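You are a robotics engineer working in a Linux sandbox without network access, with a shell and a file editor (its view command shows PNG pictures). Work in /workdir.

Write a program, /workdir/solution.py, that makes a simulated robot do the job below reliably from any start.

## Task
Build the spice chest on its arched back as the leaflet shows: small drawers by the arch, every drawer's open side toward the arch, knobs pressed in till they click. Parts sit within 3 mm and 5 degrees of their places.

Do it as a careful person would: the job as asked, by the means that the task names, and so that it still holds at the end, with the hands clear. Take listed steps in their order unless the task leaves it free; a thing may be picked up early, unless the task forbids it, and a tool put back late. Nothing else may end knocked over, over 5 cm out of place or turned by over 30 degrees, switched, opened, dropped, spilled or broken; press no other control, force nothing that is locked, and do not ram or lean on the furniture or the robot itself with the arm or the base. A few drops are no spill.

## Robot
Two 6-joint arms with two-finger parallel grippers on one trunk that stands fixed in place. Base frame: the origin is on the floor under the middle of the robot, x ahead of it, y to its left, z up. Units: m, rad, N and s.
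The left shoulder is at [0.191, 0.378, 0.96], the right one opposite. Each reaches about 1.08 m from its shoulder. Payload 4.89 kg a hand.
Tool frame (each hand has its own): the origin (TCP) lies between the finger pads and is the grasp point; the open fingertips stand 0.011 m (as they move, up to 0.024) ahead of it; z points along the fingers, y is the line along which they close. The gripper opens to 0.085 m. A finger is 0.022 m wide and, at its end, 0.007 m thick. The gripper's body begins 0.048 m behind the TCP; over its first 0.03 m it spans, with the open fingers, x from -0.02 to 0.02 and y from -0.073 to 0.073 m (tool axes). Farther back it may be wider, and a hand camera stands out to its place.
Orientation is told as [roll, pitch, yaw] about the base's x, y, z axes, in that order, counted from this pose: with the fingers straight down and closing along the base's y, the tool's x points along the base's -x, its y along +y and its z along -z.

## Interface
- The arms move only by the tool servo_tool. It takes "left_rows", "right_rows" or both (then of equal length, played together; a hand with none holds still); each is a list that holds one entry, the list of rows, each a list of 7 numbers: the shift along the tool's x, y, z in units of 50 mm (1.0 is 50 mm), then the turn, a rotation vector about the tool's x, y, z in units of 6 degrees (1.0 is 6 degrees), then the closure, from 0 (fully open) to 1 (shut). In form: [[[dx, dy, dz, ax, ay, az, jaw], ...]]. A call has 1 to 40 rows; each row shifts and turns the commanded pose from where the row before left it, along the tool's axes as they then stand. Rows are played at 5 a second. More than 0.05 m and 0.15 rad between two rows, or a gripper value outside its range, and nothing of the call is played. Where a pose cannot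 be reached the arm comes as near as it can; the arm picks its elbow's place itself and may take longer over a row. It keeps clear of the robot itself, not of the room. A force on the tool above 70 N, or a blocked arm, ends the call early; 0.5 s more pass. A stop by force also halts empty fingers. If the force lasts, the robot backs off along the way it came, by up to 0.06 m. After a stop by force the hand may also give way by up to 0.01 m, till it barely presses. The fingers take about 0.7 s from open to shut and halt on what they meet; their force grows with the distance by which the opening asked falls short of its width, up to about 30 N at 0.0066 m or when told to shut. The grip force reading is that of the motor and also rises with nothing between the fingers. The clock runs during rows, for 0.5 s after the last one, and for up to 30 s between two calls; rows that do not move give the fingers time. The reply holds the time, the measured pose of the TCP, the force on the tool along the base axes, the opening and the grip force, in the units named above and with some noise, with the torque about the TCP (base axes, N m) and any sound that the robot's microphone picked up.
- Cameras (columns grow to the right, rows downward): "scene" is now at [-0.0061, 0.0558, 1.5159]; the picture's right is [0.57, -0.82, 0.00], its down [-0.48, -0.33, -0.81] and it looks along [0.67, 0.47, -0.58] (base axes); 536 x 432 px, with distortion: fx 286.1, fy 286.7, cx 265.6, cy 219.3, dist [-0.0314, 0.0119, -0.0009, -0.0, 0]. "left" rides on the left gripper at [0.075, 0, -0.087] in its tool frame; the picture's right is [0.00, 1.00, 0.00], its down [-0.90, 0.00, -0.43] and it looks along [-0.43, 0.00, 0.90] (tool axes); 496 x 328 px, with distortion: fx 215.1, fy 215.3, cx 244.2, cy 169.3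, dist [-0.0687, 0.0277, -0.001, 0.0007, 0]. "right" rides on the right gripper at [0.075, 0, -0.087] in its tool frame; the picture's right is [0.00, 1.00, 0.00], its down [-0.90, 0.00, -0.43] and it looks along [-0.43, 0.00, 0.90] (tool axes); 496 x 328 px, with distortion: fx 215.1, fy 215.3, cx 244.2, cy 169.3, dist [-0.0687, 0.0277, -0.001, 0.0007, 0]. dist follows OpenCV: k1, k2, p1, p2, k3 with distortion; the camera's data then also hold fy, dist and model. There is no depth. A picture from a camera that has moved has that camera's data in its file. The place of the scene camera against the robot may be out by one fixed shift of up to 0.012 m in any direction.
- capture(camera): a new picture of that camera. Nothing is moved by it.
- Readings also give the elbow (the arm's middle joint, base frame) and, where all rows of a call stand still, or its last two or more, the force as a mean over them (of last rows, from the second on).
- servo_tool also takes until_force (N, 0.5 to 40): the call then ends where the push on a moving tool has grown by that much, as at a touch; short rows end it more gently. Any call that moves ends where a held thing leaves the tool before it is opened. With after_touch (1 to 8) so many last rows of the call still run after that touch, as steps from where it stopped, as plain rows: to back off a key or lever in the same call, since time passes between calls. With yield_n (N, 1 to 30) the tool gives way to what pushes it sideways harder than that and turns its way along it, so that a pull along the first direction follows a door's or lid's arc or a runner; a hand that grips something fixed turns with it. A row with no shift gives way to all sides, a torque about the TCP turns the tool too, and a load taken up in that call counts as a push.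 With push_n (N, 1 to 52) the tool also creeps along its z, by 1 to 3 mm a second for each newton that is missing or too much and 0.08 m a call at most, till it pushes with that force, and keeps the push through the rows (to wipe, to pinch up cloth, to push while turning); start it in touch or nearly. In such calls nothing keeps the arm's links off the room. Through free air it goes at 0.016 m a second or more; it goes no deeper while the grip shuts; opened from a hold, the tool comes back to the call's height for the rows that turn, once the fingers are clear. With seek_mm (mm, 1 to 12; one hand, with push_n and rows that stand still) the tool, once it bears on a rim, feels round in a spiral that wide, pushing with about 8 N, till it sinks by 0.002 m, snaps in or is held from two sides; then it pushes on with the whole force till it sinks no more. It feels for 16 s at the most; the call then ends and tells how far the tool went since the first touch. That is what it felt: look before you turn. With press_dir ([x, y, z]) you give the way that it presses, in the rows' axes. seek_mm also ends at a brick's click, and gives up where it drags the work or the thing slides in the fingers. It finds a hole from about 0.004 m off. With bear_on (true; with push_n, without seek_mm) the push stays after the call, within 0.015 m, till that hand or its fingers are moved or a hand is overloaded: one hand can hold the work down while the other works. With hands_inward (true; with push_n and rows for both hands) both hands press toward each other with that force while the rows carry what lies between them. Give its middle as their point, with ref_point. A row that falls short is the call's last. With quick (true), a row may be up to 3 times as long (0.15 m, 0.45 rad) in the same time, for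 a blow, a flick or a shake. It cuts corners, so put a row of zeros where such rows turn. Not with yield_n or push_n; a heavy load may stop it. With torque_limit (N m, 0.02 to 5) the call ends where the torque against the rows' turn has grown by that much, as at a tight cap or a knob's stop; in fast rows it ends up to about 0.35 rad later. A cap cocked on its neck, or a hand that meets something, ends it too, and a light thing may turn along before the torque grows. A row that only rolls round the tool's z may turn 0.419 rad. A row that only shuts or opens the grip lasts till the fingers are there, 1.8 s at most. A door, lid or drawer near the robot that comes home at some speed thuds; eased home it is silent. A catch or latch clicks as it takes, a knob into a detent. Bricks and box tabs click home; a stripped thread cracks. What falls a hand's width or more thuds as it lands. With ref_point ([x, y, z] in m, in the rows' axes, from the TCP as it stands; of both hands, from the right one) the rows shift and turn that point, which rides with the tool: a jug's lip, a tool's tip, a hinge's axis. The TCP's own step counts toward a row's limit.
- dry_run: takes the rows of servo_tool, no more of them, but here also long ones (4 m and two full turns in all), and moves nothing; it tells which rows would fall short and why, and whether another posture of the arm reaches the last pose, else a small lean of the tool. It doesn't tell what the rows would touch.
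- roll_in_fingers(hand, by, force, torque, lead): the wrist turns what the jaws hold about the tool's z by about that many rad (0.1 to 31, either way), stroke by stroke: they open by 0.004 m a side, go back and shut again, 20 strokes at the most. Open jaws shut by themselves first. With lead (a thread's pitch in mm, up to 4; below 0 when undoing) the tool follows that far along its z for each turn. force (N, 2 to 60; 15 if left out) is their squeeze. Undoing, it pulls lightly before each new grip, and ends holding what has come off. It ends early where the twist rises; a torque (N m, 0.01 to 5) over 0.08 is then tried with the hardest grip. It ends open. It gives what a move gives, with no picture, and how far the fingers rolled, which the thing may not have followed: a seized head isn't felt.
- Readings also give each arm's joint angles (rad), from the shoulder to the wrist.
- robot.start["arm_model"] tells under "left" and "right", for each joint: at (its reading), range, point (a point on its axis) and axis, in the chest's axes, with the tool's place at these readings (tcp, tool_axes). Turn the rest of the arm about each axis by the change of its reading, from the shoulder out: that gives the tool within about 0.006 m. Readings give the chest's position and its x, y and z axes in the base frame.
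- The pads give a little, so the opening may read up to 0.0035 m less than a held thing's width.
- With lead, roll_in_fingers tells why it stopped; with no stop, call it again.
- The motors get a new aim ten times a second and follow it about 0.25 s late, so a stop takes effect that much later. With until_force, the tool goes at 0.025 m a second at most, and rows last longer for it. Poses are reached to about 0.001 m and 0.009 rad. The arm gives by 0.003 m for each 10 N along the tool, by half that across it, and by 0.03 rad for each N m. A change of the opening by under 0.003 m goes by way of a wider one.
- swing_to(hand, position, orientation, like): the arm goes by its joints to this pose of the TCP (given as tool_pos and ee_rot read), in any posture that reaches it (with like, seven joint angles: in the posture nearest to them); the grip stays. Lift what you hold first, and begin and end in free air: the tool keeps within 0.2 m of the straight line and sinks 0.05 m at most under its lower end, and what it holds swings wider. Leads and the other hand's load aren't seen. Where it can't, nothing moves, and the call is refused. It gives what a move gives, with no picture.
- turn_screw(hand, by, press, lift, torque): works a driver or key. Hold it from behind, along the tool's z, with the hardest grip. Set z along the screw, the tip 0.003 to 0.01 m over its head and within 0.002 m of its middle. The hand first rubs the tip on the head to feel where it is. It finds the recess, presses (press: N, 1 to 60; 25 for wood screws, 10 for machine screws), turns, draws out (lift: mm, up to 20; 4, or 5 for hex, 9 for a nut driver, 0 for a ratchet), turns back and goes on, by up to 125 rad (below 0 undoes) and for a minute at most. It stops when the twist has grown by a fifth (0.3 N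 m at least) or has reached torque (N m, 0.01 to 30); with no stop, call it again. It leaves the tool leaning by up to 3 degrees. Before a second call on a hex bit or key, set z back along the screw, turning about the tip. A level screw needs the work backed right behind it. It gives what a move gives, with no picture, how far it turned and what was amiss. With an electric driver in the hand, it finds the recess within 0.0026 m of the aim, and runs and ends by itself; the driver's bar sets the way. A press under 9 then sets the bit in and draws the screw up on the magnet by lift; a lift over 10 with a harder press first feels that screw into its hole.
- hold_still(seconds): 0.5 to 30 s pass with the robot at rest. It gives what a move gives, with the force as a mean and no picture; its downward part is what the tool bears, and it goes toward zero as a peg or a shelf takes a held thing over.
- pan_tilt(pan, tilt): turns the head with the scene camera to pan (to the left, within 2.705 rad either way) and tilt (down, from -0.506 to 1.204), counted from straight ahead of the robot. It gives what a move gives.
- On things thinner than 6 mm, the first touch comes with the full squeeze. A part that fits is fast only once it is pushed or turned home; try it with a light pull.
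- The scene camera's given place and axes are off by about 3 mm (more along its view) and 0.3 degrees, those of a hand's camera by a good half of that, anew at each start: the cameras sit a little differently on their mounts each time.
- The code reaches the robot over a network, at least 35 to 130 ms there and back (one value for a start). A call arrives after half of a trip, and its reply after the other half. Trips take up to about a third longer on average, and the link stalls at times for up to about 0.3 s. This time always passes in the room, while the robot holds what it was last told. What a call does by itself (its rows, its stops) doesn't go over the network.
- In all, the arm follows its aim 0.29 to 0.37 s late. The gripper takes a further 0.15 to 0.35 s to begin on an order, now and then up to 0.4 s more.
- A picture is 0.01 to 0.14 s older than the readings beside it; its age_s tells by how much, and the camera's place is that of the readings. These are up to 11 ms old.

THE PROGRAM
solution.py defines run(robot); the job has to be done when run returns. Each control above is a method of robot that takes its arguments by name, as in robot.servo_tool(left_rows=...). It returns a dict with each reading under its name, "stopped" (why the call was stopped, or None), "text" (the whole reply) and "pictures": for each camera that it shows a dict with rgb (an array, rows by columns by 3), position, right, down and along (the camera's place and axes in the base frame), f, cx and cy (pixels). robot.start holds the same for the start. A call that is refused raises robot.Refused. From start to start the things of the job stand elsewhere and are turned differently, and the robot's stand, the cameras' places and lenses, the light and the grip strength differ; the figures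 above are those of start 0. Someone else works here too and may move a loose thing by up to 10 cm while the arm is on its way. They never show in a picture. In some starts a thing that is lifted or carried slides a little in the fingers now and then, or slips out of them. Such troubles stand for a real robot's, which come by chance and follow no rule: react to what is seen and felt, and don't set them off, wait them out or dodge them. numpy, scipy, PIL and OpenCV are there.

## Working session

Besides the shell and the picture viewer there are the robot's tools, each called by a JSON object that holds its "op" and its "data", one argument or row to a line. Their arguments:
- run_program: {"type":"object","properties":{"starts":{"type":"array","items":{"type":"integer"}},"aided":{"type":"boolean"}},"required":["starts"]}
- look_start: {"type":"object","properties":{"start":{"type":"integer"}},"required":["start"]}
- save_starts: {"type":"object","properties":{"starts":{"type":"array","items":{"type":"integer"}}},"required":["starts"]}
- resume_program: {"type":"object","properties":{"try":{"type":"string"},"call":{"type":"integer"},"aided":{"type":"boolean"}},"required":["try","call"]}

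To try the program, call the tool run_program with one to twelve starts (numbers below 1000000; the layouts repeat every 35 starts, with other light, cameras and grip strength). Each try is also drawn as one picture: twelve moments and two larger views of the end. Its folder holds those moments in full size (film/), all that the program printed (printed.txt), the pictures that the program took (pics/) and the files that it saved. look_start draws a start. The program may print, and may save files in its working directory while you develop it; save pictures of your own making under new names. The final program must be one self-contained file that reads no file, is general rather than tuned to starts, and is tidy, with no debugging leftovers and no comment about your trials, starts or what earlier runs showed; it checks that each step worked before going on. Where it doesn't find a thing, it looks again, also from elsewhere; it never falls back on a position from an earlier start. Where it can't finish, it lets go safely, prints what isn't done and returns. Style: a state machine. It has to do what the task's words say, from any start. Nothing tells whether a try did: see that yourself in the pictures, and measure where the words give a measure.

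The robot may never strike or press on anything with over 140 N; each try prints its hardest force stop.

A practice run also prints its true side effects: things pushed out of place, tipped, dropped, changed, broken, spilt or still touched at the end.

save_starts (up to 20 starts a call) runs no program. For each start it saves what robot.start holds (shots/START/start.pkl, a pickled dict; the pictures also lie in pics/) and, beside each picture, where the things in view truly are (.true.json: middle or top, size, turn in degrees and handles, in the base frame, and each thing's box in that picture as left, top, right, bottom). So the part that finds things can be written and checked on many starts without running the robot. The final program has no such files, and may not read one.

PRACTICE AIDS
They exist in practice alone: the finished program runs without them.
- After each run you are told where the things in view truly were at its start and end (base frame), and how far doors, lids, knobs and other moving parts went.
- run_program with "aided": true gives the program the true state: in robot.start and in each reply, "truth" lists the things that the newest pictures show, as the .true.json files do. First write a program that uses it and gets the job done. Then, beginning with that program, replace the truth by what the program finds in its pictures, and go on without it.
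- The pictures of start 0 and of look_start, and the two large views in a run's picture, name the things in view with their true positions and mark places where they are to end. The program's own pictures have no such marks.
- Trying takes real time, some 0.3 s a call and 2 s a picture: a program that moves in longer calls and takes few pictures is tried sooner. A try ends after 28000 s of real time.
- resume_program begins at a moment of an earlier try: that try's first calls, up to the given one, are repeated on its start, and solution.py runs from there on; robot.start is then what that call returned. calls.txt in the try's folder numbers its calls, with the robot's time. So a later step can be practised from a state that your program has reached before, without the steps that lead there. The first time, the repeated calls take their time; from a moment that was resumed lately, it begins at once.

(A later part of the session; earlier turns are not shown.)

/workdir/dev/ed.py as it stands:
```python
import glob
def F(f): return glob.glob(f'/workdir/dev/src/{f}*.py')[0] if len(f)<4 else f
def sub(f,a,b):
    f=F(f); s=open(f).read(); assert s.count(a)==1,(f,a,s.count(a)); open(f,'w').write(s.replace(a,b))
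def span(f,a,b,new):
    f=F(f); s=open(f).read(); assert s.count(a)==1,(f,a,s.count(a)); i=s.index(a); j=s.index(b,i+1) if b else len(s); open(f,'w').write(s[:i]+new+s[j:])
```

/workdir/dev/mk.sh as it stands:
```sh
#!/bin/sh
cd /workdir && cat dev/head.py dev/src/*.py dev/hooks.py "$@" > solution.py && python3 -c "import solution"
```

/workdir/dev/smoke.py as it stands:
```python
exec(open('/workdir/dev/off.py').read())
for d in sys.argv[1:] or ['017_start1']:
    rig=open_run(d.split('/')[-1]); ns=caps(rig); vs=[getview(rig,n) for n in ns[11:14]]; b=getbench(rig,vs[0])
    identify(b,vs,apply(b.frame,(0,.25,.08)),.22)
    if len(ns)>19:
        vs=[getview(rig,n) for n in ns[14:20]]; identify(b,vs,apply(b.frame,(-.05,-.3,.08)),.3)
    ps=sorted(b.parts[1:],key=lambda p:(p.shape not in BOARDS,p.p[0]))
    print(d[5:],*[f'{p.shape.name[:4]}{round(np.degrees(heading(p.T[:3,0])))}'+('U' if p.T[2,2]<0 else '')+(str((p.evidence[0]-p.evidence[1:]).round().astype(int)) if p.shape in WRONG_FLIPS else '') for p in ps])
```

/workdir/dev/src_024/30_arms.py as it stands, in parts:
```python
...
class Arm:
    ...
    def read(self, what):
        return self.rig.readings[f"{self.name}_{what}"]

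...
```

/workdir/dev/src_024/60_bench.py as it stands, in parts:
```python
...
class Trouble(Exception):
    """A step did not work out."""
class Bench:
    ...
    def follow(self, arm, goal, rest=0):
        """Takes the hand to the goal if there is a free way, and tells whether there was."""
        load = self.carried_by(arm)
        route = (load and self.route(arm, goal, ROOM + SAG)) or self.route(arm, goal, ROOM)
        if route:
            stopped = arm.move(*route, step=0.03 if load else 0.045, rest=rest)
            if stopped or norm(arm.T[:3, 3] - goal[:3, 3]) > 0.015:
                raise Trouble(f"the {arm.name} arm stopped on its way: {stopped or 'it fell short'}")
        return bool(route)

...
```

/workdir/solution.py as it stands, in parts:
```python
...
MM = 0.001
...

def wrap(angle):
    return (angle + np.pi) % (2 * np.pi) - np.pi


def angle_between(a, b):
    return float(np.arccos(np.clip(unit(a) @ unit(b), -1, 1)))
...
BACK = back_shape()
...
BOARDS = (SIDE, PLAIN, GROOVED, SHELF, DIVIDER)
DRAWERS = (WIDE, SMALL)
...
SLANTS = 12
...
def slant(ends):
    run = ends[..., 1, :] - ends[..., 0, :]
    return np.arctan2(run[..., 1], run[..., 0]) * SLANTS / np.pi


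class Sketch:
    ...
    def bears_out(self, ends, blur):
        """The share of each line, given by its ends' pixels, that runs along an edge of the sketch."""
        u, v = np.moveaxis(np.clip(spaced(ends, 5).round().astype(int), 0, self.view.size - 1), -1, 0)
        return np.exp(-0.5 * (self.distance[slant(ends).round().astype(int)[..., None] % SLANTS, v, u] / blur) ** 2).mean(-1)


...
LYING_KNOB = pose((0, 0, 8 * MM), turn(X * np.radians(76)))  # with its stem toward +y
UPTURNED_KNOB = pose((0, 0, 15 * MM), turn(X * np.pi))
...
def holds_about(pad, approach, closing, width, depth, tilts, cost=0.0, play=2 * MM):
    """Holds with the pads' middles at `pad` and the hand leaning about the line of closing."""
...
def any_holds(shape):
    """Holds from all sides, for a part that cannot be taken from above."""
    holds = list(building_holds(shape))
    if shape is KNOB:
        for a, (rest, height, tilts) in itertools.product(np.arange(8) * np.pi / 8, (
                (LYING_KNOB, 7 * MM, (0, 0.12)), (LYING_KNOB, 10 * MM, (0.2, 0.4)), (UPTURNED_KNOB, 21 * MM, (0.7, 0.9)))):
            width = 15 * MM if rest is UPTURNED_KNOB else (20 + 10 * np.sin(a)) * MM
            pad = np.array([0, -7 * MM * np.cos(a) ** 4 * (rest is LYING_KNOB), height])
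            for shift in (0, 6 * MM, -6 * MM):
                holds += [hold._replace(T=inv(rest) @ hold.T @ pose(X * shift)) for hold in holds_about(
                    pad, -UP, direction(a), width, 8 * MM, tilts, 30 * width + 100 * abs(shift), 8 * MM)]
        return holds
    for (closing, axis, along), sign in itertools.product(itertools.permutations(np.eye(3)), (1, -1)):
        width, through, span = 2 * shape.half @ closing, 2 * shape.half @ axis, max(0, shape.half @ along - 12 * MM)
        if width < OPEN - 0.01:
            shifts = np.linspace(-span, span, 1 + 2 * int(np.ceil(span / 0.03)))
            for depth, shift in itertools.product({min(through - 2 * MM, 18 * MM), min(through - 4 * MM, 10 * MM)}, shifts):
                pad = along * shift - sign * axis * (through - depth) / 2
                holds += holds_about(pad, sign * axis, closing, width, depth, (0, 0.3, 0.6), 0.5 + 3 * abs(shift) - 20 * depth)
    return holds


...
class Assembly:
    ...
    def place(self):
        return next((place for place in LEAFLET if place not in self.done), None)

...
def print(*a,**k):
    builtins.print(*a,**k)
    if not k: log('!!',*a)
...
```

```bash
cd /workdir && sed -n 1,300p dev/src/90_job.py
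```

```text
# --------------------------------------------------------------------------------------
# The job, as a state machine: each state is a method that returns the next state.
# --------------------------------------------------------------------------------------

USUAL_TABLE_HEIGHT = 0.74
# Where to look, from the middle of the kit, and for what first.
SURVEY = {(-0.03, 0.25): BOARDS, (-0.12, 0.25): BOARDS, (0.07, 0.25): BOARDS,
          (-0.05, -0.2): DRAWERS, (-0.05, -0.4): DRAWERS,
          (0.12, -0.2): (KNOB,), (0.12, -0.38): (KNOB,), (0, 0): (BACK,), (0.13, -0.05): (), (0, -0.56): (),
          (-0.13, -0.05): (), (0, 0.42): ()}
PROBES = np.array([(0, 0), (0, 0.8), (0, -0.8), (0.9, 0), (-0.9, 0), (1, 1.5), (-1, -1.5), (-1, 1.5), (1, -1.5)]) * MM
TROUBLES_PER_GRIP, TROUBLES_PER_PART, TROUBLES_IN_ALL = 3, 10, 40


class Assembly:
    def __init__(self, robot):
        self.rig = Rig(robot)
        self.bench = Bench(self.rig)
        self.done = {}  # the part that was put in each place
        self.seated = set()  # those that were seen, heard or felt to be all the way down
        self.lost = []  # parts to be looked for, where they last were
        self.grip = None  # the grip that is to be taken next
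        self.held = None  # the grip that is in force
        self.goal = None  # where the held part goes next
        self.seat = None  # the pose that it is to have in the chest's frame
        self.spots = []  # where it may be put down
        self.within_reach = self.in_doubt = self.given_up = False
        self.troubles, self.troubles_with_grip = Counter(), 0

    @property
    def place(self):
        return next((place for place in LEAFLET if place not in self.done), None)

    @property
    def proud(self):
        """The first place whose part is not known to be down."""
        return next((place for place, part in self.done.items() if part not in self.seated), None)

    @property
    def askew(self):
        """By how much to look from another side than at the last attempt."""
        return (0, 0.4, -0.4)[self.troubles[self.place] % 3]

    def run(self):
        state = self.locate
        while state:
            try:
                state = state()
            except (Trouble, self.rig.robot.Refused) as trouble:
                print(f"{state.__name__}: {trouble}")
                state = self.after_trouble(state)
        self.report()

    def after_trouble(self, state):
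        """The state that follows a step that did not work out."""
        if state == self.withdraw:
            return None
        if self.given_up:
            return self.withdraw
        self.count_trouble()
        return self.recover if len(self.bench.outline) else self.locate

    def count_trouble(self):
        self.troubles[self.place] += 1
        self.troubles_with_grip += 1
        if self.troubles[self.place] > TROUBLES_PER_PART or sum(self.troubles.values()) > TROUBLES_IN_ALL:
            self.given_up = True

    def report(self):
        left = Counter(place.shape.name for place in LEAFLET if self.done.get(place) not in self.seated)
        if left:
            print("Not done: " + ", ".join(f"{count} x {name}" for name, count in left.items()))
        else:
            print("Not done: the last check of the chest." if self.in_doubt else "The spice chest is built.")

    # ---- Looking round ---------------------------------------------------------------

    def locate(self):
        """Finds the kit with the head's camera, then the back and the table's height."""
        bench, attempt = self.bench, sum(self.troubles.values())
        if attempt:
            self.rig.readings = self.rig.robot.pan_tilt(pan=(0, 0.7, -0.7)[(attempt - 1) % 3], tilt=0.7)
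        scene = self.rig.view()
        plane = Plane((0, 0), 1.1, USUAL_TABLE_HEIGHT + 0.02, 0.005)
        uv, weight = plane.seen(scene)
        cherry = cv2.GaussianBlur(sample(scene.maps["cherry"], uv) * (weight > 0), (0, 0), 30)
        if cherry.max() < 0.04:
            raise Trouble("the kit is not in sight")
        centre = plane.points.reshape(-1, 3)[cherry.argmax()].astype(float)
        bench.frame = flat_pose(*centre[:2], USUAL_TABLE_HEIGHT, heading(centre))
        bench.unseen = [(bench.frame, np.array([0.25, 1.0, 0.1]))]
        views = [scene]
        for arm, aside in zip(self.rig.arms, (0.0, -0.16)):
            target = apply(bench.frame, (0, aside, 0))
            views += bench.look(arm, target, 0.42, [arm.bearing(target)], 0.95, arm.other.boxes())
        for height in (0, -0.02, 0.02, -0.04, 0.04, -0.06, 0.06):
            bench.frame = at_height(bench.frame, USUAL_TABLE_HEIGHT + height)
            for T in match_outline(BACK, views, centre, 0.33, bench.z + BACK_THICKNESS, 2, []):
                back = Part(BACK, T)
                fit({back: on_bench(lift=0.01)}, views[1:], reaches=(8, 5, 3, 1.5), calibrate=self.rig.arms)
                if support(back, views[1:]).share > 0.7:
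                    bench.add(back)
                    return self.calibrate
                for arm in self.rig.arms:
                    arm.mount = np.eye(4)
        raise Trouble("the back is not in sight")

    def calibrate(self):
        """Looks at the back from many sides, to learn how the cameras sit on the hands."""
        bench, back = self.bench, self.bench.back
        views = []
        for arm in self.rig.arms:
            bearing = arm.bearing(back.p)
            nearer = back.p - direction(bearing) * max(0, norm(back.p - arm.base) - 0.83)
            for target, azimuth, elevation in ((nearer, -1.5, 1.3), (back.p, -0.7, 0.7), (back.p, 0.7, 0.7),
                                               (nearer, 1.5, 1.3)):
                views += bench.look(arm, target, 0.28, [bearing + azimuth], elevation)
            bench.park(arm)
            arm.mount = np.eye(4)
        fit({back: on_bench(lift=0.01, tilt=0.001)}, views, reaches=(8, 5, 3, 1.5, 1.5), calibrate=self.rig.arms)
        if support(back, views).share < FOUND:
            self.bench = Bench(self.rig)
            raise Trouble("the back did not keep still")
        for arm in self.rig.arms:
            arm.cast = colour_cast([view for view in views if view.arm is arm], back)
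        frame = flat_pose(*back.p[:2], back.p[2] - BACK_THICKNESS, heading(back.p))
        bench.frame = frame @ pose(X * local(frame, bench.frame[:3, 3])[0])
        return self.survey

    def survey(self):
        """Looks over the table, one stretch after another, till the parts needed now are found."""
        bench, views = self.bench, []
        needed = {BACK, self.place.shape, *(part.shape for part in self.lost), *(BOARDS + DRAWERS if bench.unseen else ())}
        points = {**{tuple(local(bench.frame, part.p)[:2]): (part.shape,) for part in self.lost}, **SURVEY}
        last_seen = local(bench.frame, self.lost[0].p)[:2] if self.lost else None
        while points and needed & set(bench.missing):
            if self.lost:
                point = min(points, key=lambda point: norm(point - last_seen))
            else:
                point = max(points, key=lambda point: bool(needed & set(bench.missing) & set(points[point])))
            del points[point]
            target = apply(bench.frame, (*point, 0.04))
            fresh = bench.look_round(target, 0.3 if bench.unseen else 0.25, self.askew)
            if fresh:
                views += fresh
                self.lost += review(bench, fresh)
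                identify(bench, views, target, 0.22)
            if not bench.rack:
                self.note_rack()
        bench.unseen = []
        if not bench.back or not bench.loose(self.place.shape):
            raise Trouble(f"the {(self.place.shape if bench.back else BACK).name} is not to be found")
        self.lost = []
        return self.choose

    def note_rack(self):
        """The rack lies under the boards, and square to the table."""
        bench = self.bench
        boards = bench.loose(*BOARDS)
        if len(boards) < 6:
            return
        across = np.median([part.T[:3, 1] * np.sign(part.T[:3, 1] @ bench.frame[:3, 0]) for part in boards], 0)
        middle = np.median([part.p for part in boards], 0)
        frame = flat_pose(*middle[:2], bench.z, heading(across))
        depths = local(frame, [part.p for part in boards])[:, 0]
        frame = frame @ pose(X * (depths.min() + depths.max()) / 2)
        bench.rack = [(frame, np.array([max(0.14, np.ptp(depths) / 2 + 0.025), 0.08, RACK_HEIGHT]))]
        bench.outline = np.vstack([bench.outline, corners(bench.rack)])
        bench.frame = frame @ pose(Y * local(frame, bench.frame[:3, 3])[1])

    def forget(self, part):
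        """Takes a part off the bench, to be looked for anew."""
        part.ride(None)
        self.bench.parts.remove(part)
        self.lost.append(part)
        if part.shape is BACK:
            self.within_reach = False

    # ---- Deciding what comes next ----------------------------------------------------

    def choose(self):
        """Sees to what is most pressing; the leaflet's next step comes last."""
        bench = self.bench
        if (self.in_doubt or self.proud) and not self.given_up:
            return self.inspect if self.in_doubt else self.press
        if self.held:
            return self.dispatch
        if self.place is None or self.given_up:
            return self.withdraw
        if self.lost or bench.unseen or not bench.back or not bench.loose(self.place.shape):
            return self.survey
        return self.select if self.within_reach else self.make_room

    def select(self):
        """Picks out the next part and a grip: one to build with, else one to hand it over or lay it anew."""
        bench, place = self.bench, self.place
        parts = sorted(bench.loose(place.shape), key=lambda part: local(bench.frame, part.p)[0])
        chest = bench.back.boxes + boxes_of(bench.built)
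        parts = [part for part in parts if clearance(part.boxes, chest) < 3 * MM] or parts
        spots = functools.lru_cache(maxsize=None)(lambda part: free_spots(bench, part))
        plans = ((building_holds, lambda grip: goal_in_chest(bench, grip, place)),
                 (any_holds, lambda grip: handover(bench, grip, place)),
                 (any_holds, lambda grip: goal_on_table(bench, grip, spots(grip.part))))
        for plan, part in itertools.product(plans, parts):
            holds, onward = plan
            for grip in grips(bench, part, holds(part.shape), self.troubles[place]):
                if onward(grip) is not None:
                    self.grip, self.spots = grip, [[part.T]] * (plan is not plans[-1]) + spots(part)
                    return self.pick
        self.forget(parts[0])
        raise Trouble(f"there is no way to grip the {place.shape.name}")

    def dispatch(self):
        """Sends the held part to its place if this grip allows it, else to the other hand or to the table."""
        bench, grip, place = self.bench, self.held, self.place
        wanted = self.within_reach and place.shape is grip.part.shape and not self.given_up
        if wanted and self.troubles_with_grip < TROUBLES_PER_GRIP:
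            goal = goal_in_chest(bench, grip, place)
            if goal is not None:
                self.seat = inv(bench.back.T) @ goal
                return self.carry
            meeting = handover(bench, grip, place)
            if meeting:
                self.goal, self.grip = meeting
                return self.hand_over
        self.goal = goal_on_table(bench, grip, self.spots)
        if self.goal is None:
            self.troubles_with_grip = 0
            raise Trouble(f"there is no room to put the {grip.part.shape.name} down")
        return self.set_down

    def make_room(self):
        """Clears the way along which the back is to be drawn within reach."""
        bench, back = self.bench, self.bench.back
        self.goal, way, in_the_way = work_place(bench)
        for part in in_the_way:
            self.spots = free_spots(bench, part, way)
            for self.grip in grips(bench, part, any_holds(part.shape)):
                if goal_on_table(bench, self.grip, self.spots) is not None:
                    return self.pick
        if in_the_way:
            self.forget(in_the_way[0])
            raise Trouble(f"the {in_the_way[0].shape.name} is in the way and cannot be put aside")
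        if norm(self.goal[:3, 3] - back.p) < 0.01:
            self.within_reach = True
            return self.choose
        depth = DOWEL_HEIGHT - 3 * MM
        holds = [hold for x in (-DOWEL_X, DOWEL_X) for hold in holds_about(
            np.array([x, 0, DOWEL_HEIGHT - depth / 2]), -UP, Y, 2 * DOWEL_Y + 6 * MM, depth, (0, 0.12, 0.24))]
        for self.grip in grips(bench, back, holds):
            if usable(bench, self.grip, self.goal):
                return self.draw_near
        self.forget(back)
        raise Trouble("the back is out of reach")

    def draw_near(self):
        """Slides the back over the table by two of its dowels."""
        back, arm, _ = self.grip
        self.grasp()
        stopped = arm.move(at_height(self.goal @ inv(back.offset), arm.T[2, 3]), step=0.012)
        self.let_go()
        if stopped:
            self.forget(back)
            raise Trouble("the back did not come along")
        return self.choose

    # ---- Taking and leaving a part ---------------------------------------------------

    def grasp(self):
        """Takes a last look at the part and closes the hand on it."""
        part, arm, hold = self.grip
        views = self.bench.look_round(part.p, 0.2, self.askew) if is_lying_knob(part.shape, part.T) else []
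        arm.set_jaw(max(opening(hold), 0.05))
        self.bench.go(arm, arm.within_reach(backed_off(part.T @ hold.T, hold.depth + STAND_OFF)), rest=1)
        try:
            self.last_look(views)
            self.close_in()
        except Trouble:
            if not part.carrier:
                self.forget(part)
            raise
        part.ride(arm)
        closing = part.offset[:3, :3] @ hold.T[:3, 1]
        part.offset = turned_about(part.offset, np.zeros(3), swing(closing, Y))
        part.offset[1, 3] = inv(hold.T)[1, 3]
        self.held, self.troubles_with_grip = Grip(part, arm, hold._replace(width=arm.width)), 0

    def last_look(self, views):
        bench, (part, arm, _) = self.bench, self.grip
        moved = False
        if part.carrier:
            seen = fit_in_hand(bench, part, self.rig.views())
        else:
            before, view, blockers = part.T, self.rig.view(arm), bench.others(part) + bench.rack
            part.T = best_fit(part, [before], on_bench(4 * MM, 0.5 * MM), views + [view], blockers)[1]
            seen = support(part, [view], blockers)
            moved = norm(part.p - before[:3, 3]) > 0.012 or norm(rotvec(inv(before) @ part.T)) > 0.3
        if moved or (seen.share < LOST + 0.1 and seen.count > 20):
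            raise Trouble(f"the {part.shape.name} is no longer where it was")
```

```bash
cd /workdir && sed -n 301,580p dev/src/90_job.py
```

```text
    def close_in(self):
        part, arm, hold = self.grip
        tool = part.T @ hold.T
        arm.set_jaw(opening(hold))
        arm.move(backed_off(tool, hold.depth + 8 * MM), step=0.015)
        if arm.move(tool, step=0.005, until_force=8) and norm(arm.T[:3, 3] - tool[:3, 3]) > 2 * MM:
            raise Trouble(f"the fingers met something on their way to the {part.shape.name}")
        arm.settle(tool, within=1.1 * MM, tries=2)
        arm.grip(0)
        if abs(arm.width + 0.5 * MM - hold.width) > hold.play + 0.5 * MM:
            raise Trouble(f"the fingers did not close on the {part.shape.name}")

    @property
    def slipped(self):
        return self.held.arm.width < 0.6 * self.held.hold.width

    def check_grip(self):
        if self.slipped:
            raise Trouble(f"the {self.held.part.shape.name} slipped from the fingers")

    def let_go(self):
        grip, self.held = self.held, None
        grip.part.ride(None)
        self.back_away(grip.arm, grip.hold.depth + 8 * MM)

    def back_away(self, arm, by):
        """Opens the fingers a little and draws the hand back, and upward too if the other one is clear."""
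        arm.grip(min(OPEN, arm.width + 0.7 * SLACK))
        clear = arm.within_reach(backed_off(arm.T, by), 0.003)
        above = arm.within_reach(shifted(clear, UP * 0.025))
        if clearance(arm.boxes(above), self.bench.body(arm.other, arm.other.T)) < 5 * MM:
            above = arm.within_reach(backed_off(clear, 0.025))
        arm.move(clear, above, step=0.012)

    def pick(self):
        arm = self.grip.arm
        self.grasp()
        arm.move(shifted(arm.T, UP * 0.025), step=0.008)
        self.check_grip()
        return self.dispatch

    def hand_over(self):
        """Holds the part up for the other hand, which takes it as it is to be built in."""
        part, giver, hold = self.held
        self.bench.go(giver, self.goal @ inv(part.offset), rest=1)
        self.check_grip()
        self.grasp()
        self.back_away(giver, hold.depth + 0.02)
        self.check_grip()
        self.bench.park(giver)
        return self.dispatch

    def set_down(self):
        """Leaves the held part on its spot, and looks how it came to lie."""
        part, arm, _ = self.held
        self.bench.go(arm, shifted(self.goal @ inv(part.offset), UP * 0.025))
        self.check_grip()
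        arm.move(shifted(self.goal @ inv(part.offset), -UP * 4 * MM), step=0.002, until_force=3)
        self.let_go()
        self.forget(part)
        self.count_trouble()
        return self.choose

    # ---- Building a part in ----------------------------------------------------------

    @property
    def home(self):
        """Where the held part belongs now; a knob goes where its drawer's hole was seen."""
        T = self.bench.back.T @ self.seat
        return shifted(T, (self.drawer_below.p - T[:3, 3]) * (1, 1, 0)) if self.drawer_below else T

    @property
    def drawer_below(self):
        return self.done[LEAFLET[LEAFLET.index(self.place) - len(DRAWER_PLACES)]] if self.place.shape is KNOB else None

    @property
    def height(self):
        return self.held.part.p[2] - self.home[2, 3]

    def tool_at(self, height, aside=(0, 0)):
        """The tool's pose that has the held part this high over its place."""
        return self.home @ pose((*aside, height)) @ inv(self.held.part.offset)

    def lower_to(self, height, step, force):
        """Lowers the held part till it is this high or bears with this force. Tells why it stopped, or None."""
        arm = self.held.arm
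        stopped = arm.move(shifted(arm.T, UP * (height - self.height)), step=step, until_force=force)
        self.check_grip()
        return stopped

    def carry(self):
        """Brings the part down over its place, without penning the other hand in."""
        arm, goal = self.held.arm, self.tool_at(self.place.entry + 0.016)
        if clearance(arm.boxes(goal), arm.other.boxes()) < 3 * ROOM:
            self.bench.park(arm.other)
        if self.bench.attain(arm, arm.within_reach(shifted(goal, UP * SAG), 0.006)):
            arm.move(goal, step=0.005, until_force=4)
        else:
            self.bench.go(arm, goal)
        self.check_grip()
        self.rig.heard = ""
        return self.align

    def align(self):
        """Looks at the part and its place from two sides, and makes sure that it is the right way round."""
        bench, (part, arm, _) = self.bench, self.held
        facing = heading(arm.T[:3, 1] if part.shape is KNOB else self.home[:3, 1])
        askew = 0.6 if part.shape is KNOB else 0.5 * (part.shape is SMALL and abs(part.offset[1, 0]) > 0.5)
        azimuths = [facing + side + sign * (askew + self.askew) for side in (0, np.pi) for sign in (1, -1)]
        sight = dict(arm=arm.other, target=part.p - UP * (part.shape.half[2] - 5 * MM),
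                     distance=0.17 + 0.5 * part.shape.half[0], elevation=0.35 if part.shape is KNOB else 0.55,
                     avoid=arm.boxes(self.tool_at(0), OPEN))
        views = bench.look(azimuths=azimuths, **sight)
        if not views:
            raise Trouble("the other hand finds no view of the place")
        vantage = arm.other.T
        views += bench.look(azimuths=heading((vantage @ CAMERA)[:3, 2]) + np.array([1.3, -1.3]), **sight)
        bench.attain(arm.other, vantage, rest=1)
        views.append(self.rig.view(arm))
        self.measure(views)
        if orient(part, views, bench.others(part)):
            return self.recover
        if part.certainty < CERTAIN:
            raise Trouble(f"it is not clear which way round the {part.shape.name} is")
        return self.enter

    def measure(self, views):
        """Sees how the held part sits in the fingers, and where the chest lies."""
        bench, (part, arm, _) = self.bench, self.held
        self.check_grip()
        if fit_chest(bench, views, reaches=(6, 3, 1.5)).share < LOST + 0.1:
            self.in_doubt = True
            raise Trouble("the chest is not as it was")
        if fit_in_hand(bench, part, views).share < LOST:
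            raise Trouble(f"the {part.shape.name} is not to be seen in the fingers")
        loose = {self.drawer_below: on_bench(0.4 * MM, 0.1 * MM, 0.001)} if self.drawer_below else {}
        fit_chest(bench, views, {part: in_hand(arm), **loose}, (2, 1.5))

    def enter(self):
        """Feels for the opening with a light touch, a little aside each time that it meets a rim."""
        (part, arm, _), entry = self.held, self.place.entry
        feet = part.shape.half * [(-1, 0, -1), (1, 0, -1)]
        for aside in PROBES:
            poised = self.tool_at(entry + 3 * MM, aside)
            too_low = (apply(poised @ part.offset, feet) - apply(part.T, feet))[:, 2].max(initial=0)
            arm.move(shifted(arm.T, UP * too_low), poised, step=0.006)
            arm.settle(poised, apply(part.offset, feet))
            self.lower_to(entry - 8 * MM, MM, self.place.touch)
            sunk = max(0, entry - self.height)
            if sunk > 5 * MM and part.shape.half[0] > 0.05:
                self.measure(self.rig.views())  # one end may rest on a rim while the other swings down
            off = local(self.home, apply(part.T, feet)) - feet
            if sunk > 5 * MM and np.ptp(off[:, 2]) < 6 * MM and norm(off[:, :2]).max() < 5 * MM:
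                return self.slide_home
            arm.move(shifted(arm.T, UP * (2 * sunk + 4 * MM)), step=0.002, rest=1)
            if part.shape is not KNOB:
                self.measure(self.rig.views())
        self.in_doubt = True
        raise Trouble(f"the {part.shape.name} does not find its way in")

    def slide_home(self):
        """Slides the part down as far as it goes with a light push, and lets go of it."""
        part, _, hold = self.held
        last = release_height(part.shape, part.offset, hold.width)
        for more in (1, 2.5):
            self.lower_to(last or -2 * MM, 2 * MM, self.place.touch + more)
            if self.height < last + 5 * MM:
                break
        if not last and self.height < 6 * MM:
            self.lower_to(-5 * MM, MM, 15 if part.shape is KNOB else 7)
        self.in_doubt = abs(self.height - last) > 4 * MM
        self.let_go()
        self.note_built(part)
        return self.check

    def note_built(self, part):
        part.ride(self.bench.back)
        self.done[self.place] = part

    def check(self):
        """Sees whether the part sits in its place; a knob has to have clicked as well."""
        bench, (place, part) = self.bench, list(self.done.items())[-1]
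        views = self.rig.views()
        fit_chest(bench, views, {part: on_bench(MM)})
        high = stands_proud(bench, part, place, views)
        fast = part.shape is not KNOB or any(sound in self.rig.heard for sound in ("snap", "click"))
        if fast and high is not None and high < SEATED and not self.in_doubt:
            self.seated.add(part)
        self.in_doubt = part not in self.seated or self.place is None
        return self.choose

    def inspect(self):
        """Looks the whole chest over for parts that are not home."""
        bench, before = self.bench, self.bench.back.p
        views = bench.look_round(before + UP * (DEPTH + 0.01), 0.25, self.askew)
        if not views or find_chest(bench, views).share < LOST:
            raise Trouble("the chest is not to be seen")
        if not self.done and norm(bench.back.p - before) > 0.02:
            self.within_reach = False
        for place, part in list(self.done.items()):
            high = stands_proud(bench, part, place, views)
            if high is None:
                del self.done[place]
                self.forget(part)
                self.count_trouble()
            elif high > RISEN:
                self.seated.discard(part)
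        self.in_doubt = False
        return self.choose

    def press(self):
        """Pushes a part down with the closed fingertips, at its higher end, and feels how far it goes."""
        bench, place, part = self.bench, self.proud, self.done[self.proud]
        along = np.sign(part.T[2, 0]) * max(0, part.shape.half[0] - 0.028)
        point = apply(part.T, (along, 0, part.shape.half[2]))
        arm = bench.free_arm(point)
        over = fingertips_over(bench, arm, point)
        self.in_doubt = True
        if over is None:
            raise Trouble(f"the {part.shape.name} cannot be reached to press it")
        arm.grip(0)
        bench.go(arm, over)
        way = part.offset[2, 3] - place.z + 0.03
        stopped = arm.move(shifted(over, -UP * way), step=0.002, until_force=25 if part.shape is KNOB else 12)
        high = local(bench.back.T, corners(arm.boxes()))[:, 2].min() - part.shape.half[2] - place.z
        arm.move(over, step=0.01)
        self.back_away(arm, 0.01)
        if not stopped or high > SEATED:
            raise Trouble(f"the {part.shape.name} does not go all the way down")
        self.seated.add(part)
        self.count_trouble()
        self.in_doubt = part.offset[2, 3] - place.z > RISEN
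        part.offset = at_height(part.offset, place.z)
        return self.choose

    # ---- Troubles and the end --------------------------------------------------------

    def recover(self):
        """Gets the hands clear, and takes stock of what they still hold."""
        bench = self.bench
        if self.held and self.slipped:
            part, self.held = self.held.part, None
            place = self.place
            if part.shape is place.shape and norm(local(bench.back.T, part.p)[:2] - (place.x, place.y)) < 0.01:
                self.note_built(part)
                self.in_doubt = True
            else:
                self.forget(part)
        for arm in self.rig.arms:
            close = clearance(arm.boxes(), bench.obstacles(arm) + boxes_of(self.lost)) < ROOM
            if close and not bench.carried_by(arm):
                self.back_away(arm, 0.03)
        if self.held:
            part, arm, hold = self.held
            self.held = Grip(part, arm, hold._replace(T=inv(part.offset)))
            lifted = [arm.within_reach(shifted(arm.T, UP * lift), 0.003) for lift in np.arange(0, 0.1, 0.01)]
            arm.move(max(lifted, key=lambda T: clearance(bench.body(arm, T), bench.obstacles(arm), ROOM)), step=0.003)
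            if not bench.park(arm.other) and bench.park(arm):
                bench.park(arm.other)
        return self.choose

    def withdraw(self):
        """Leaves what is still held on whatever lies below it, and takes the hands clear."""
        if self.held:
            arm = self.held.arm
            arm.move(at_height(arm.T, self.bench.z), step=0.004, until_force=4)
            self.let_go()
        for arm in 2 * self.rig.arms:
            self.bench.park(arm)
        return None


def run(robot):
    cv2.setNumThreads(1)
    Assembly(robot).run()
```

```bash
cd /workdir && cat > /tmp/e.py <<'EOF'
exec(open('dev/ed.py').read())
sub('60','''raise Trouble(f"the {arm.name} arm stopped on its way: {stopped or 'it fell short'}")''','''raise Trouble(f"the {arm.name} arm {'was stopped' if stopped else 'fell short'} on its way")''')
sub('90','for more in (1, 2.5):','for more in (1, 2.5, 2.5):')
EOF
grep -h "stopped on its way" runs/02[45]*/printed.txt | cut -c1-400 | sort | uniq -c; cat runs/02[45]*/printed.txt | cut -c1-90 | sort | uniq -c | sort -rn | head -30
```

```text
      1 carry: the right arm stopped on its way: stopped in row 12 (right hand): the held thing left the tool; the commanded pose is now the measured one
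      1 carry: the right arm stopped on its way: stopped in row 17 (right hand): the held thing left the tool; the commanded pose is now the measured one
      1 carry: the right arm stopped on its way: stopped in row 19 (right hand): the held thing left the tool; the commanded pose is now the measured one
      1 carry: the right arm stopped on its way: stopped in row 9 (right hand): the held thing left the tool; the commanded pose is now the measured one
     24 The spice chest is built.
      2 pick: the knob is no longer where it was
      1 pick: the small drawer slipped from the fingers
      1 pick: the small drawer is no longer where it was
      1 pick: the fingers met something on their way to the wide drawer
      1 pick: the fingers did not close on the knob
      1 carry: the right arm stopped on its way: stopped in row 9 (right hand): the held thing lef
      1 carry: the right arm stopped on its way: stopped in row 19 (right hand): the held thing le
      1 carry: the right arm stopped on its way: stopped in row 17 (right hand): the held thing le
      1 carry: the right arm stopped on its way: stopped in row 12 (right hand): the held thing le
```

```bash
cd /workdir && cat > /tmp/e.py <<'EOF'
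exec(open('dev/ed.py').read())
sub('60','''raise Trouble(f"the {arm.name} arm stopped on its way: {stopped or 'it fell short'}")''','''raise Trouble(f"the {arm.name} arm {stopped or 'fell short of its goal'}")''')
sub('90','for more in (1, 2.5):','for more in (1, 2.5, 2.5):')
EOF
python3 /tmp/e.py
cat > dev/src/00_about.py <<'EOF'
"""Builds the spice chest on its arched back, in the leaflet's order: sides, dovetailed boards,
shelf, dividers, drawers, knobs.

The hand cameras find the parts by fitting models of their edges to the pictures. One hand then
puts each part in while the other one watches. The states are the methods of `Assembly`:

    locate -> calibrate -> survey -> choose
    choose -> make_room -> draw_near                    the back is slid within reach
    choose -> select -> pick -> dispatch                the next part is taken up
    dispatch -> hand_over | set_down                    if its grip will not do for building
    dispatch -> carry -> align -> enter -> slide_home -> check
    choose -> survey | inspect | press                  if a part is lost, in doubt or not down
    any state -> recover -> choose                      after a step that did not work out
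    choose -> withdraw                                  the end
"""

EOF
cat > dev/final.sh <<'EOF'
#!/bin/sh
cd /workdir && cat dev/src/*.py > solution.py && python3 -c "import solution"
EOF
cat > dev/unused.py <<'EOF'
import ast,re,collections,glob
s=''.join(open(f).read() for f in sorted(glob.glob('/workdir/dev/src/*.py')))
t=ast.parse(s)
loads=collections.Counter(); stores=collections.Counter()
for n in ast.walk(t):
    if isinstance(n,ast.Name): (loads if isinstance(n.ctx,ast.Load) else stores)[n.id]+=1
    elif isinstance(n,ast.Attribute): (loads if isinstance(n.ctx,ast.Load) else stores)[n.attr]+=1
    elif isinstance(n,(ast.FunctionDef,ast.ClassDef)): stores[n.name]+=1
    elif isinstance(n,ast.alias): stores[(n.asname or n.name)]+=1
print('never loaded:',[k for k in stores if not loads[k]])
for f in ast.walk(t):
    if isinstance(f,ast.FunctionDef):
        l={n.id for n in ast.walk(f) if isinstance(n,ast.Name) and isinstance(n.ctx,ast.Load)}
        st={n.id for n in ast.walk(f) if isinstance(n,ast.Name) and isinstance(n.ctx,ast.Store)}|{a.arg for a in f.args.args}
        u=st-l-{'_','self'}
        if u: print(f.name,'unused locals',u)
print('long lines',[(i+1,len(l)) for i,l in enumerate(s.split('\n')) if len(l)>120])
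print('lines',s.count('\n'))
EOF
python3 dev/unused.py; cat dev/opt.py; grep -rn "dev/src" dev/*.py | head
```

```text
never loaded: ['wrap', '_']
match_silhouette unused locals {'score'}
edges_from unused locals {'eye'}
consider unused locals {'seen', 'best'}
long lines [(1034, 125), (1478, 123), (1489, 124), (1491, 127), (1798, 123)]
lines 2240
TROUBLES_PER_PART=5
dev/ed.py:2:def F(f): return glob.glob(f'/workdir/dev/src/{f}*.py')[0] if len(f)<4 else f
dev/off.py:4:for f in sorted(glob.glob('/workdir/dev/src/*.py')): exec(compile(open(f).read(),f,'exec'))
dev/unused.py:2:s=''.join(open(f).read() for f in sorted(glob.glob('/workdir/dev/src/*.py')))
```

```bash
cd /workdir && grep -n "wrap(" dev/*.py | grep -v "_wrap" | head -5; cat > /tmp/e.py <<'EOF'
exec(open('dev/ed.py').read())
sub('10','''def wrap(angle):
    return (angle + np.pi) % (2 * np.pi) - np.pi


''','')
sub('65','''        return np.exp(-0.5 * (self.distance[slant(ends).round().astype(int)[..., None] % SLANTS, v, u] / blur) ** 2).mean(-1)
''','''        layer = slant(ends).round().astype(int)[..., None] % SLANTS
        return np.exp(-0.5 * (self.distance[layer, v, u] / blur) ** 2).mean(-1)
''')
sub('80','''        for a, (rest, height, tilts) in itertools.product(np.arange(8) * np.pi / 8, (
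                (LYING_KNOB, 7 * MM, (0, 0.12)), (LYING_KNOB, 10 * MM, (0.2, 0.4)), (UPTURNED_KNOB, 21 * MM, (0.7, 0.9)))):
''','''        ways = ((LYING_KNOB, 7 * MM, (0, 0.12)), (LYING_KNOB, 10 * MM, (0.2, 0.4)),
                (UPTURNED_KNOB, 21 * MM, (0.7, 0.9)))
        for a, (rest, height, tilts) in itertools.product(np.arange(8) * np.pi / 8, ways):
''')
sub('80','''            for depth, shift in itertools.product({min(through - 2 * MM, 18 * MM), min(through - 4 * MM, 10 * MM)}, shifts):
                pad = along * shift - sign * axis * (through - depth) / 2
                holds += holds_about(pad, sign * axis, closing, width, depth, (0, 0.3, 0.6), 0.5 + 3 * abs(shift) - 20 * depth)
''','''            depths = {min(through - 2 * MM, 18 * MM), min(through - 4 * MM, 10 * MM)}
            for depth, shift in itertools.product(depths, shifts):
                pad = along * shift - sign * axis * (through - depth) / 2
                cost = 0.5 + 3 * abs(shift) - 20 * depth
                holds += holds_about(pad, sign * axis, closing, width, depth, (0, 0.3, 0.6), cost)
''')
sub('90','''        needed = {BACK, self.place.shape, *(part.shape for part in self.lost), *(BOARDS + DRAWERS if bench.unseen else ())}
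''','''        needed = {BACK, self.place.shape, *(part.shape for part in self.lost)}
        if bench.unseen:
            needed.update(BOARDS + DRAWERS)
''')
EOF
python3 /tmp/e.py && python3 dev/unused.py && sh dev/mk.sh dev/trace.py && python3 dev/smoke.py runs/018_start1 2>&1 | tail -3; sh dev/final.sh; grep -n "open(\|pickle\|log(" solution.py | grep -v "np.log"
```

```text
dev/ev_survey.py:29:        if p.shape in YAW and abs(wrap(heading(p.T[:3,0])-np.radians(t['yaw']+YAW[p.shape])))>.1: bad='YAW'
never loaded: ['_']
match_silhouette unused locals {'score'}
edges_from unused locals {'eye'}
consider unused locals {'best', 'seen'}
long lines []
lines 2242
018_start1 side90[86 14 72] side90[91 12 79] plai90 groo90[60  0 60] shel-90[24  0 24] divi90 divi89 smal-70[137 128   1] wide-98[308 302   0] smal85[124 124   0] smal-81[120  73  21] knob88
```

```bash
cd /workdir && echo "
def wrap(angle): return (angle + np.pi) % (2 * np.pi) - np.pi" >> dev/off.py && rm -rf dev/src_026 && cp -r dev/src dev/src_026 && head -30 solution.py
```

```text
"""Builds the spice chest on its arched back, in the leaflet's order: sides, dovetailed boards,
shelf, dividers, drawers, knobs.

The hand cameras find the parts by fitting models of their edges to the pictures. One hand then
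puts each part in while the other one watches. The states are the methods of `Assembly`:

    locate -> calibrate -> survey -> choose
    choose -> make_room -> draw_near                    the back is slid within reach
    choose -> select -> pick -> dispatch                the next part is taken up
    dispatch -> hand_over | set_down                    if its grip will not do for building
    dispatch -> carry -> align -> enter -> slide_home -> check
    choose -> survey | inspect | press                  if a part is lost, in doubt or not down
    any state -> recover -> choose                      after a step that did not work out
    choose -> withdraw                                  the end
"""

import functools
import itertools
from collections import Counter, namedtuple

import cv2
import numpy as np
from scipy.linalg import block_diag
from scipy.optimize import linear_sum_assignment
from scipy.spatial.transform import Rotation

# --------------------------------------------------------------------------------------
# Geometry. A pose is a 4 x 4 matrix; a box is a pose and three half sizes.
# --------------------------------------------------------------------------------------
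```

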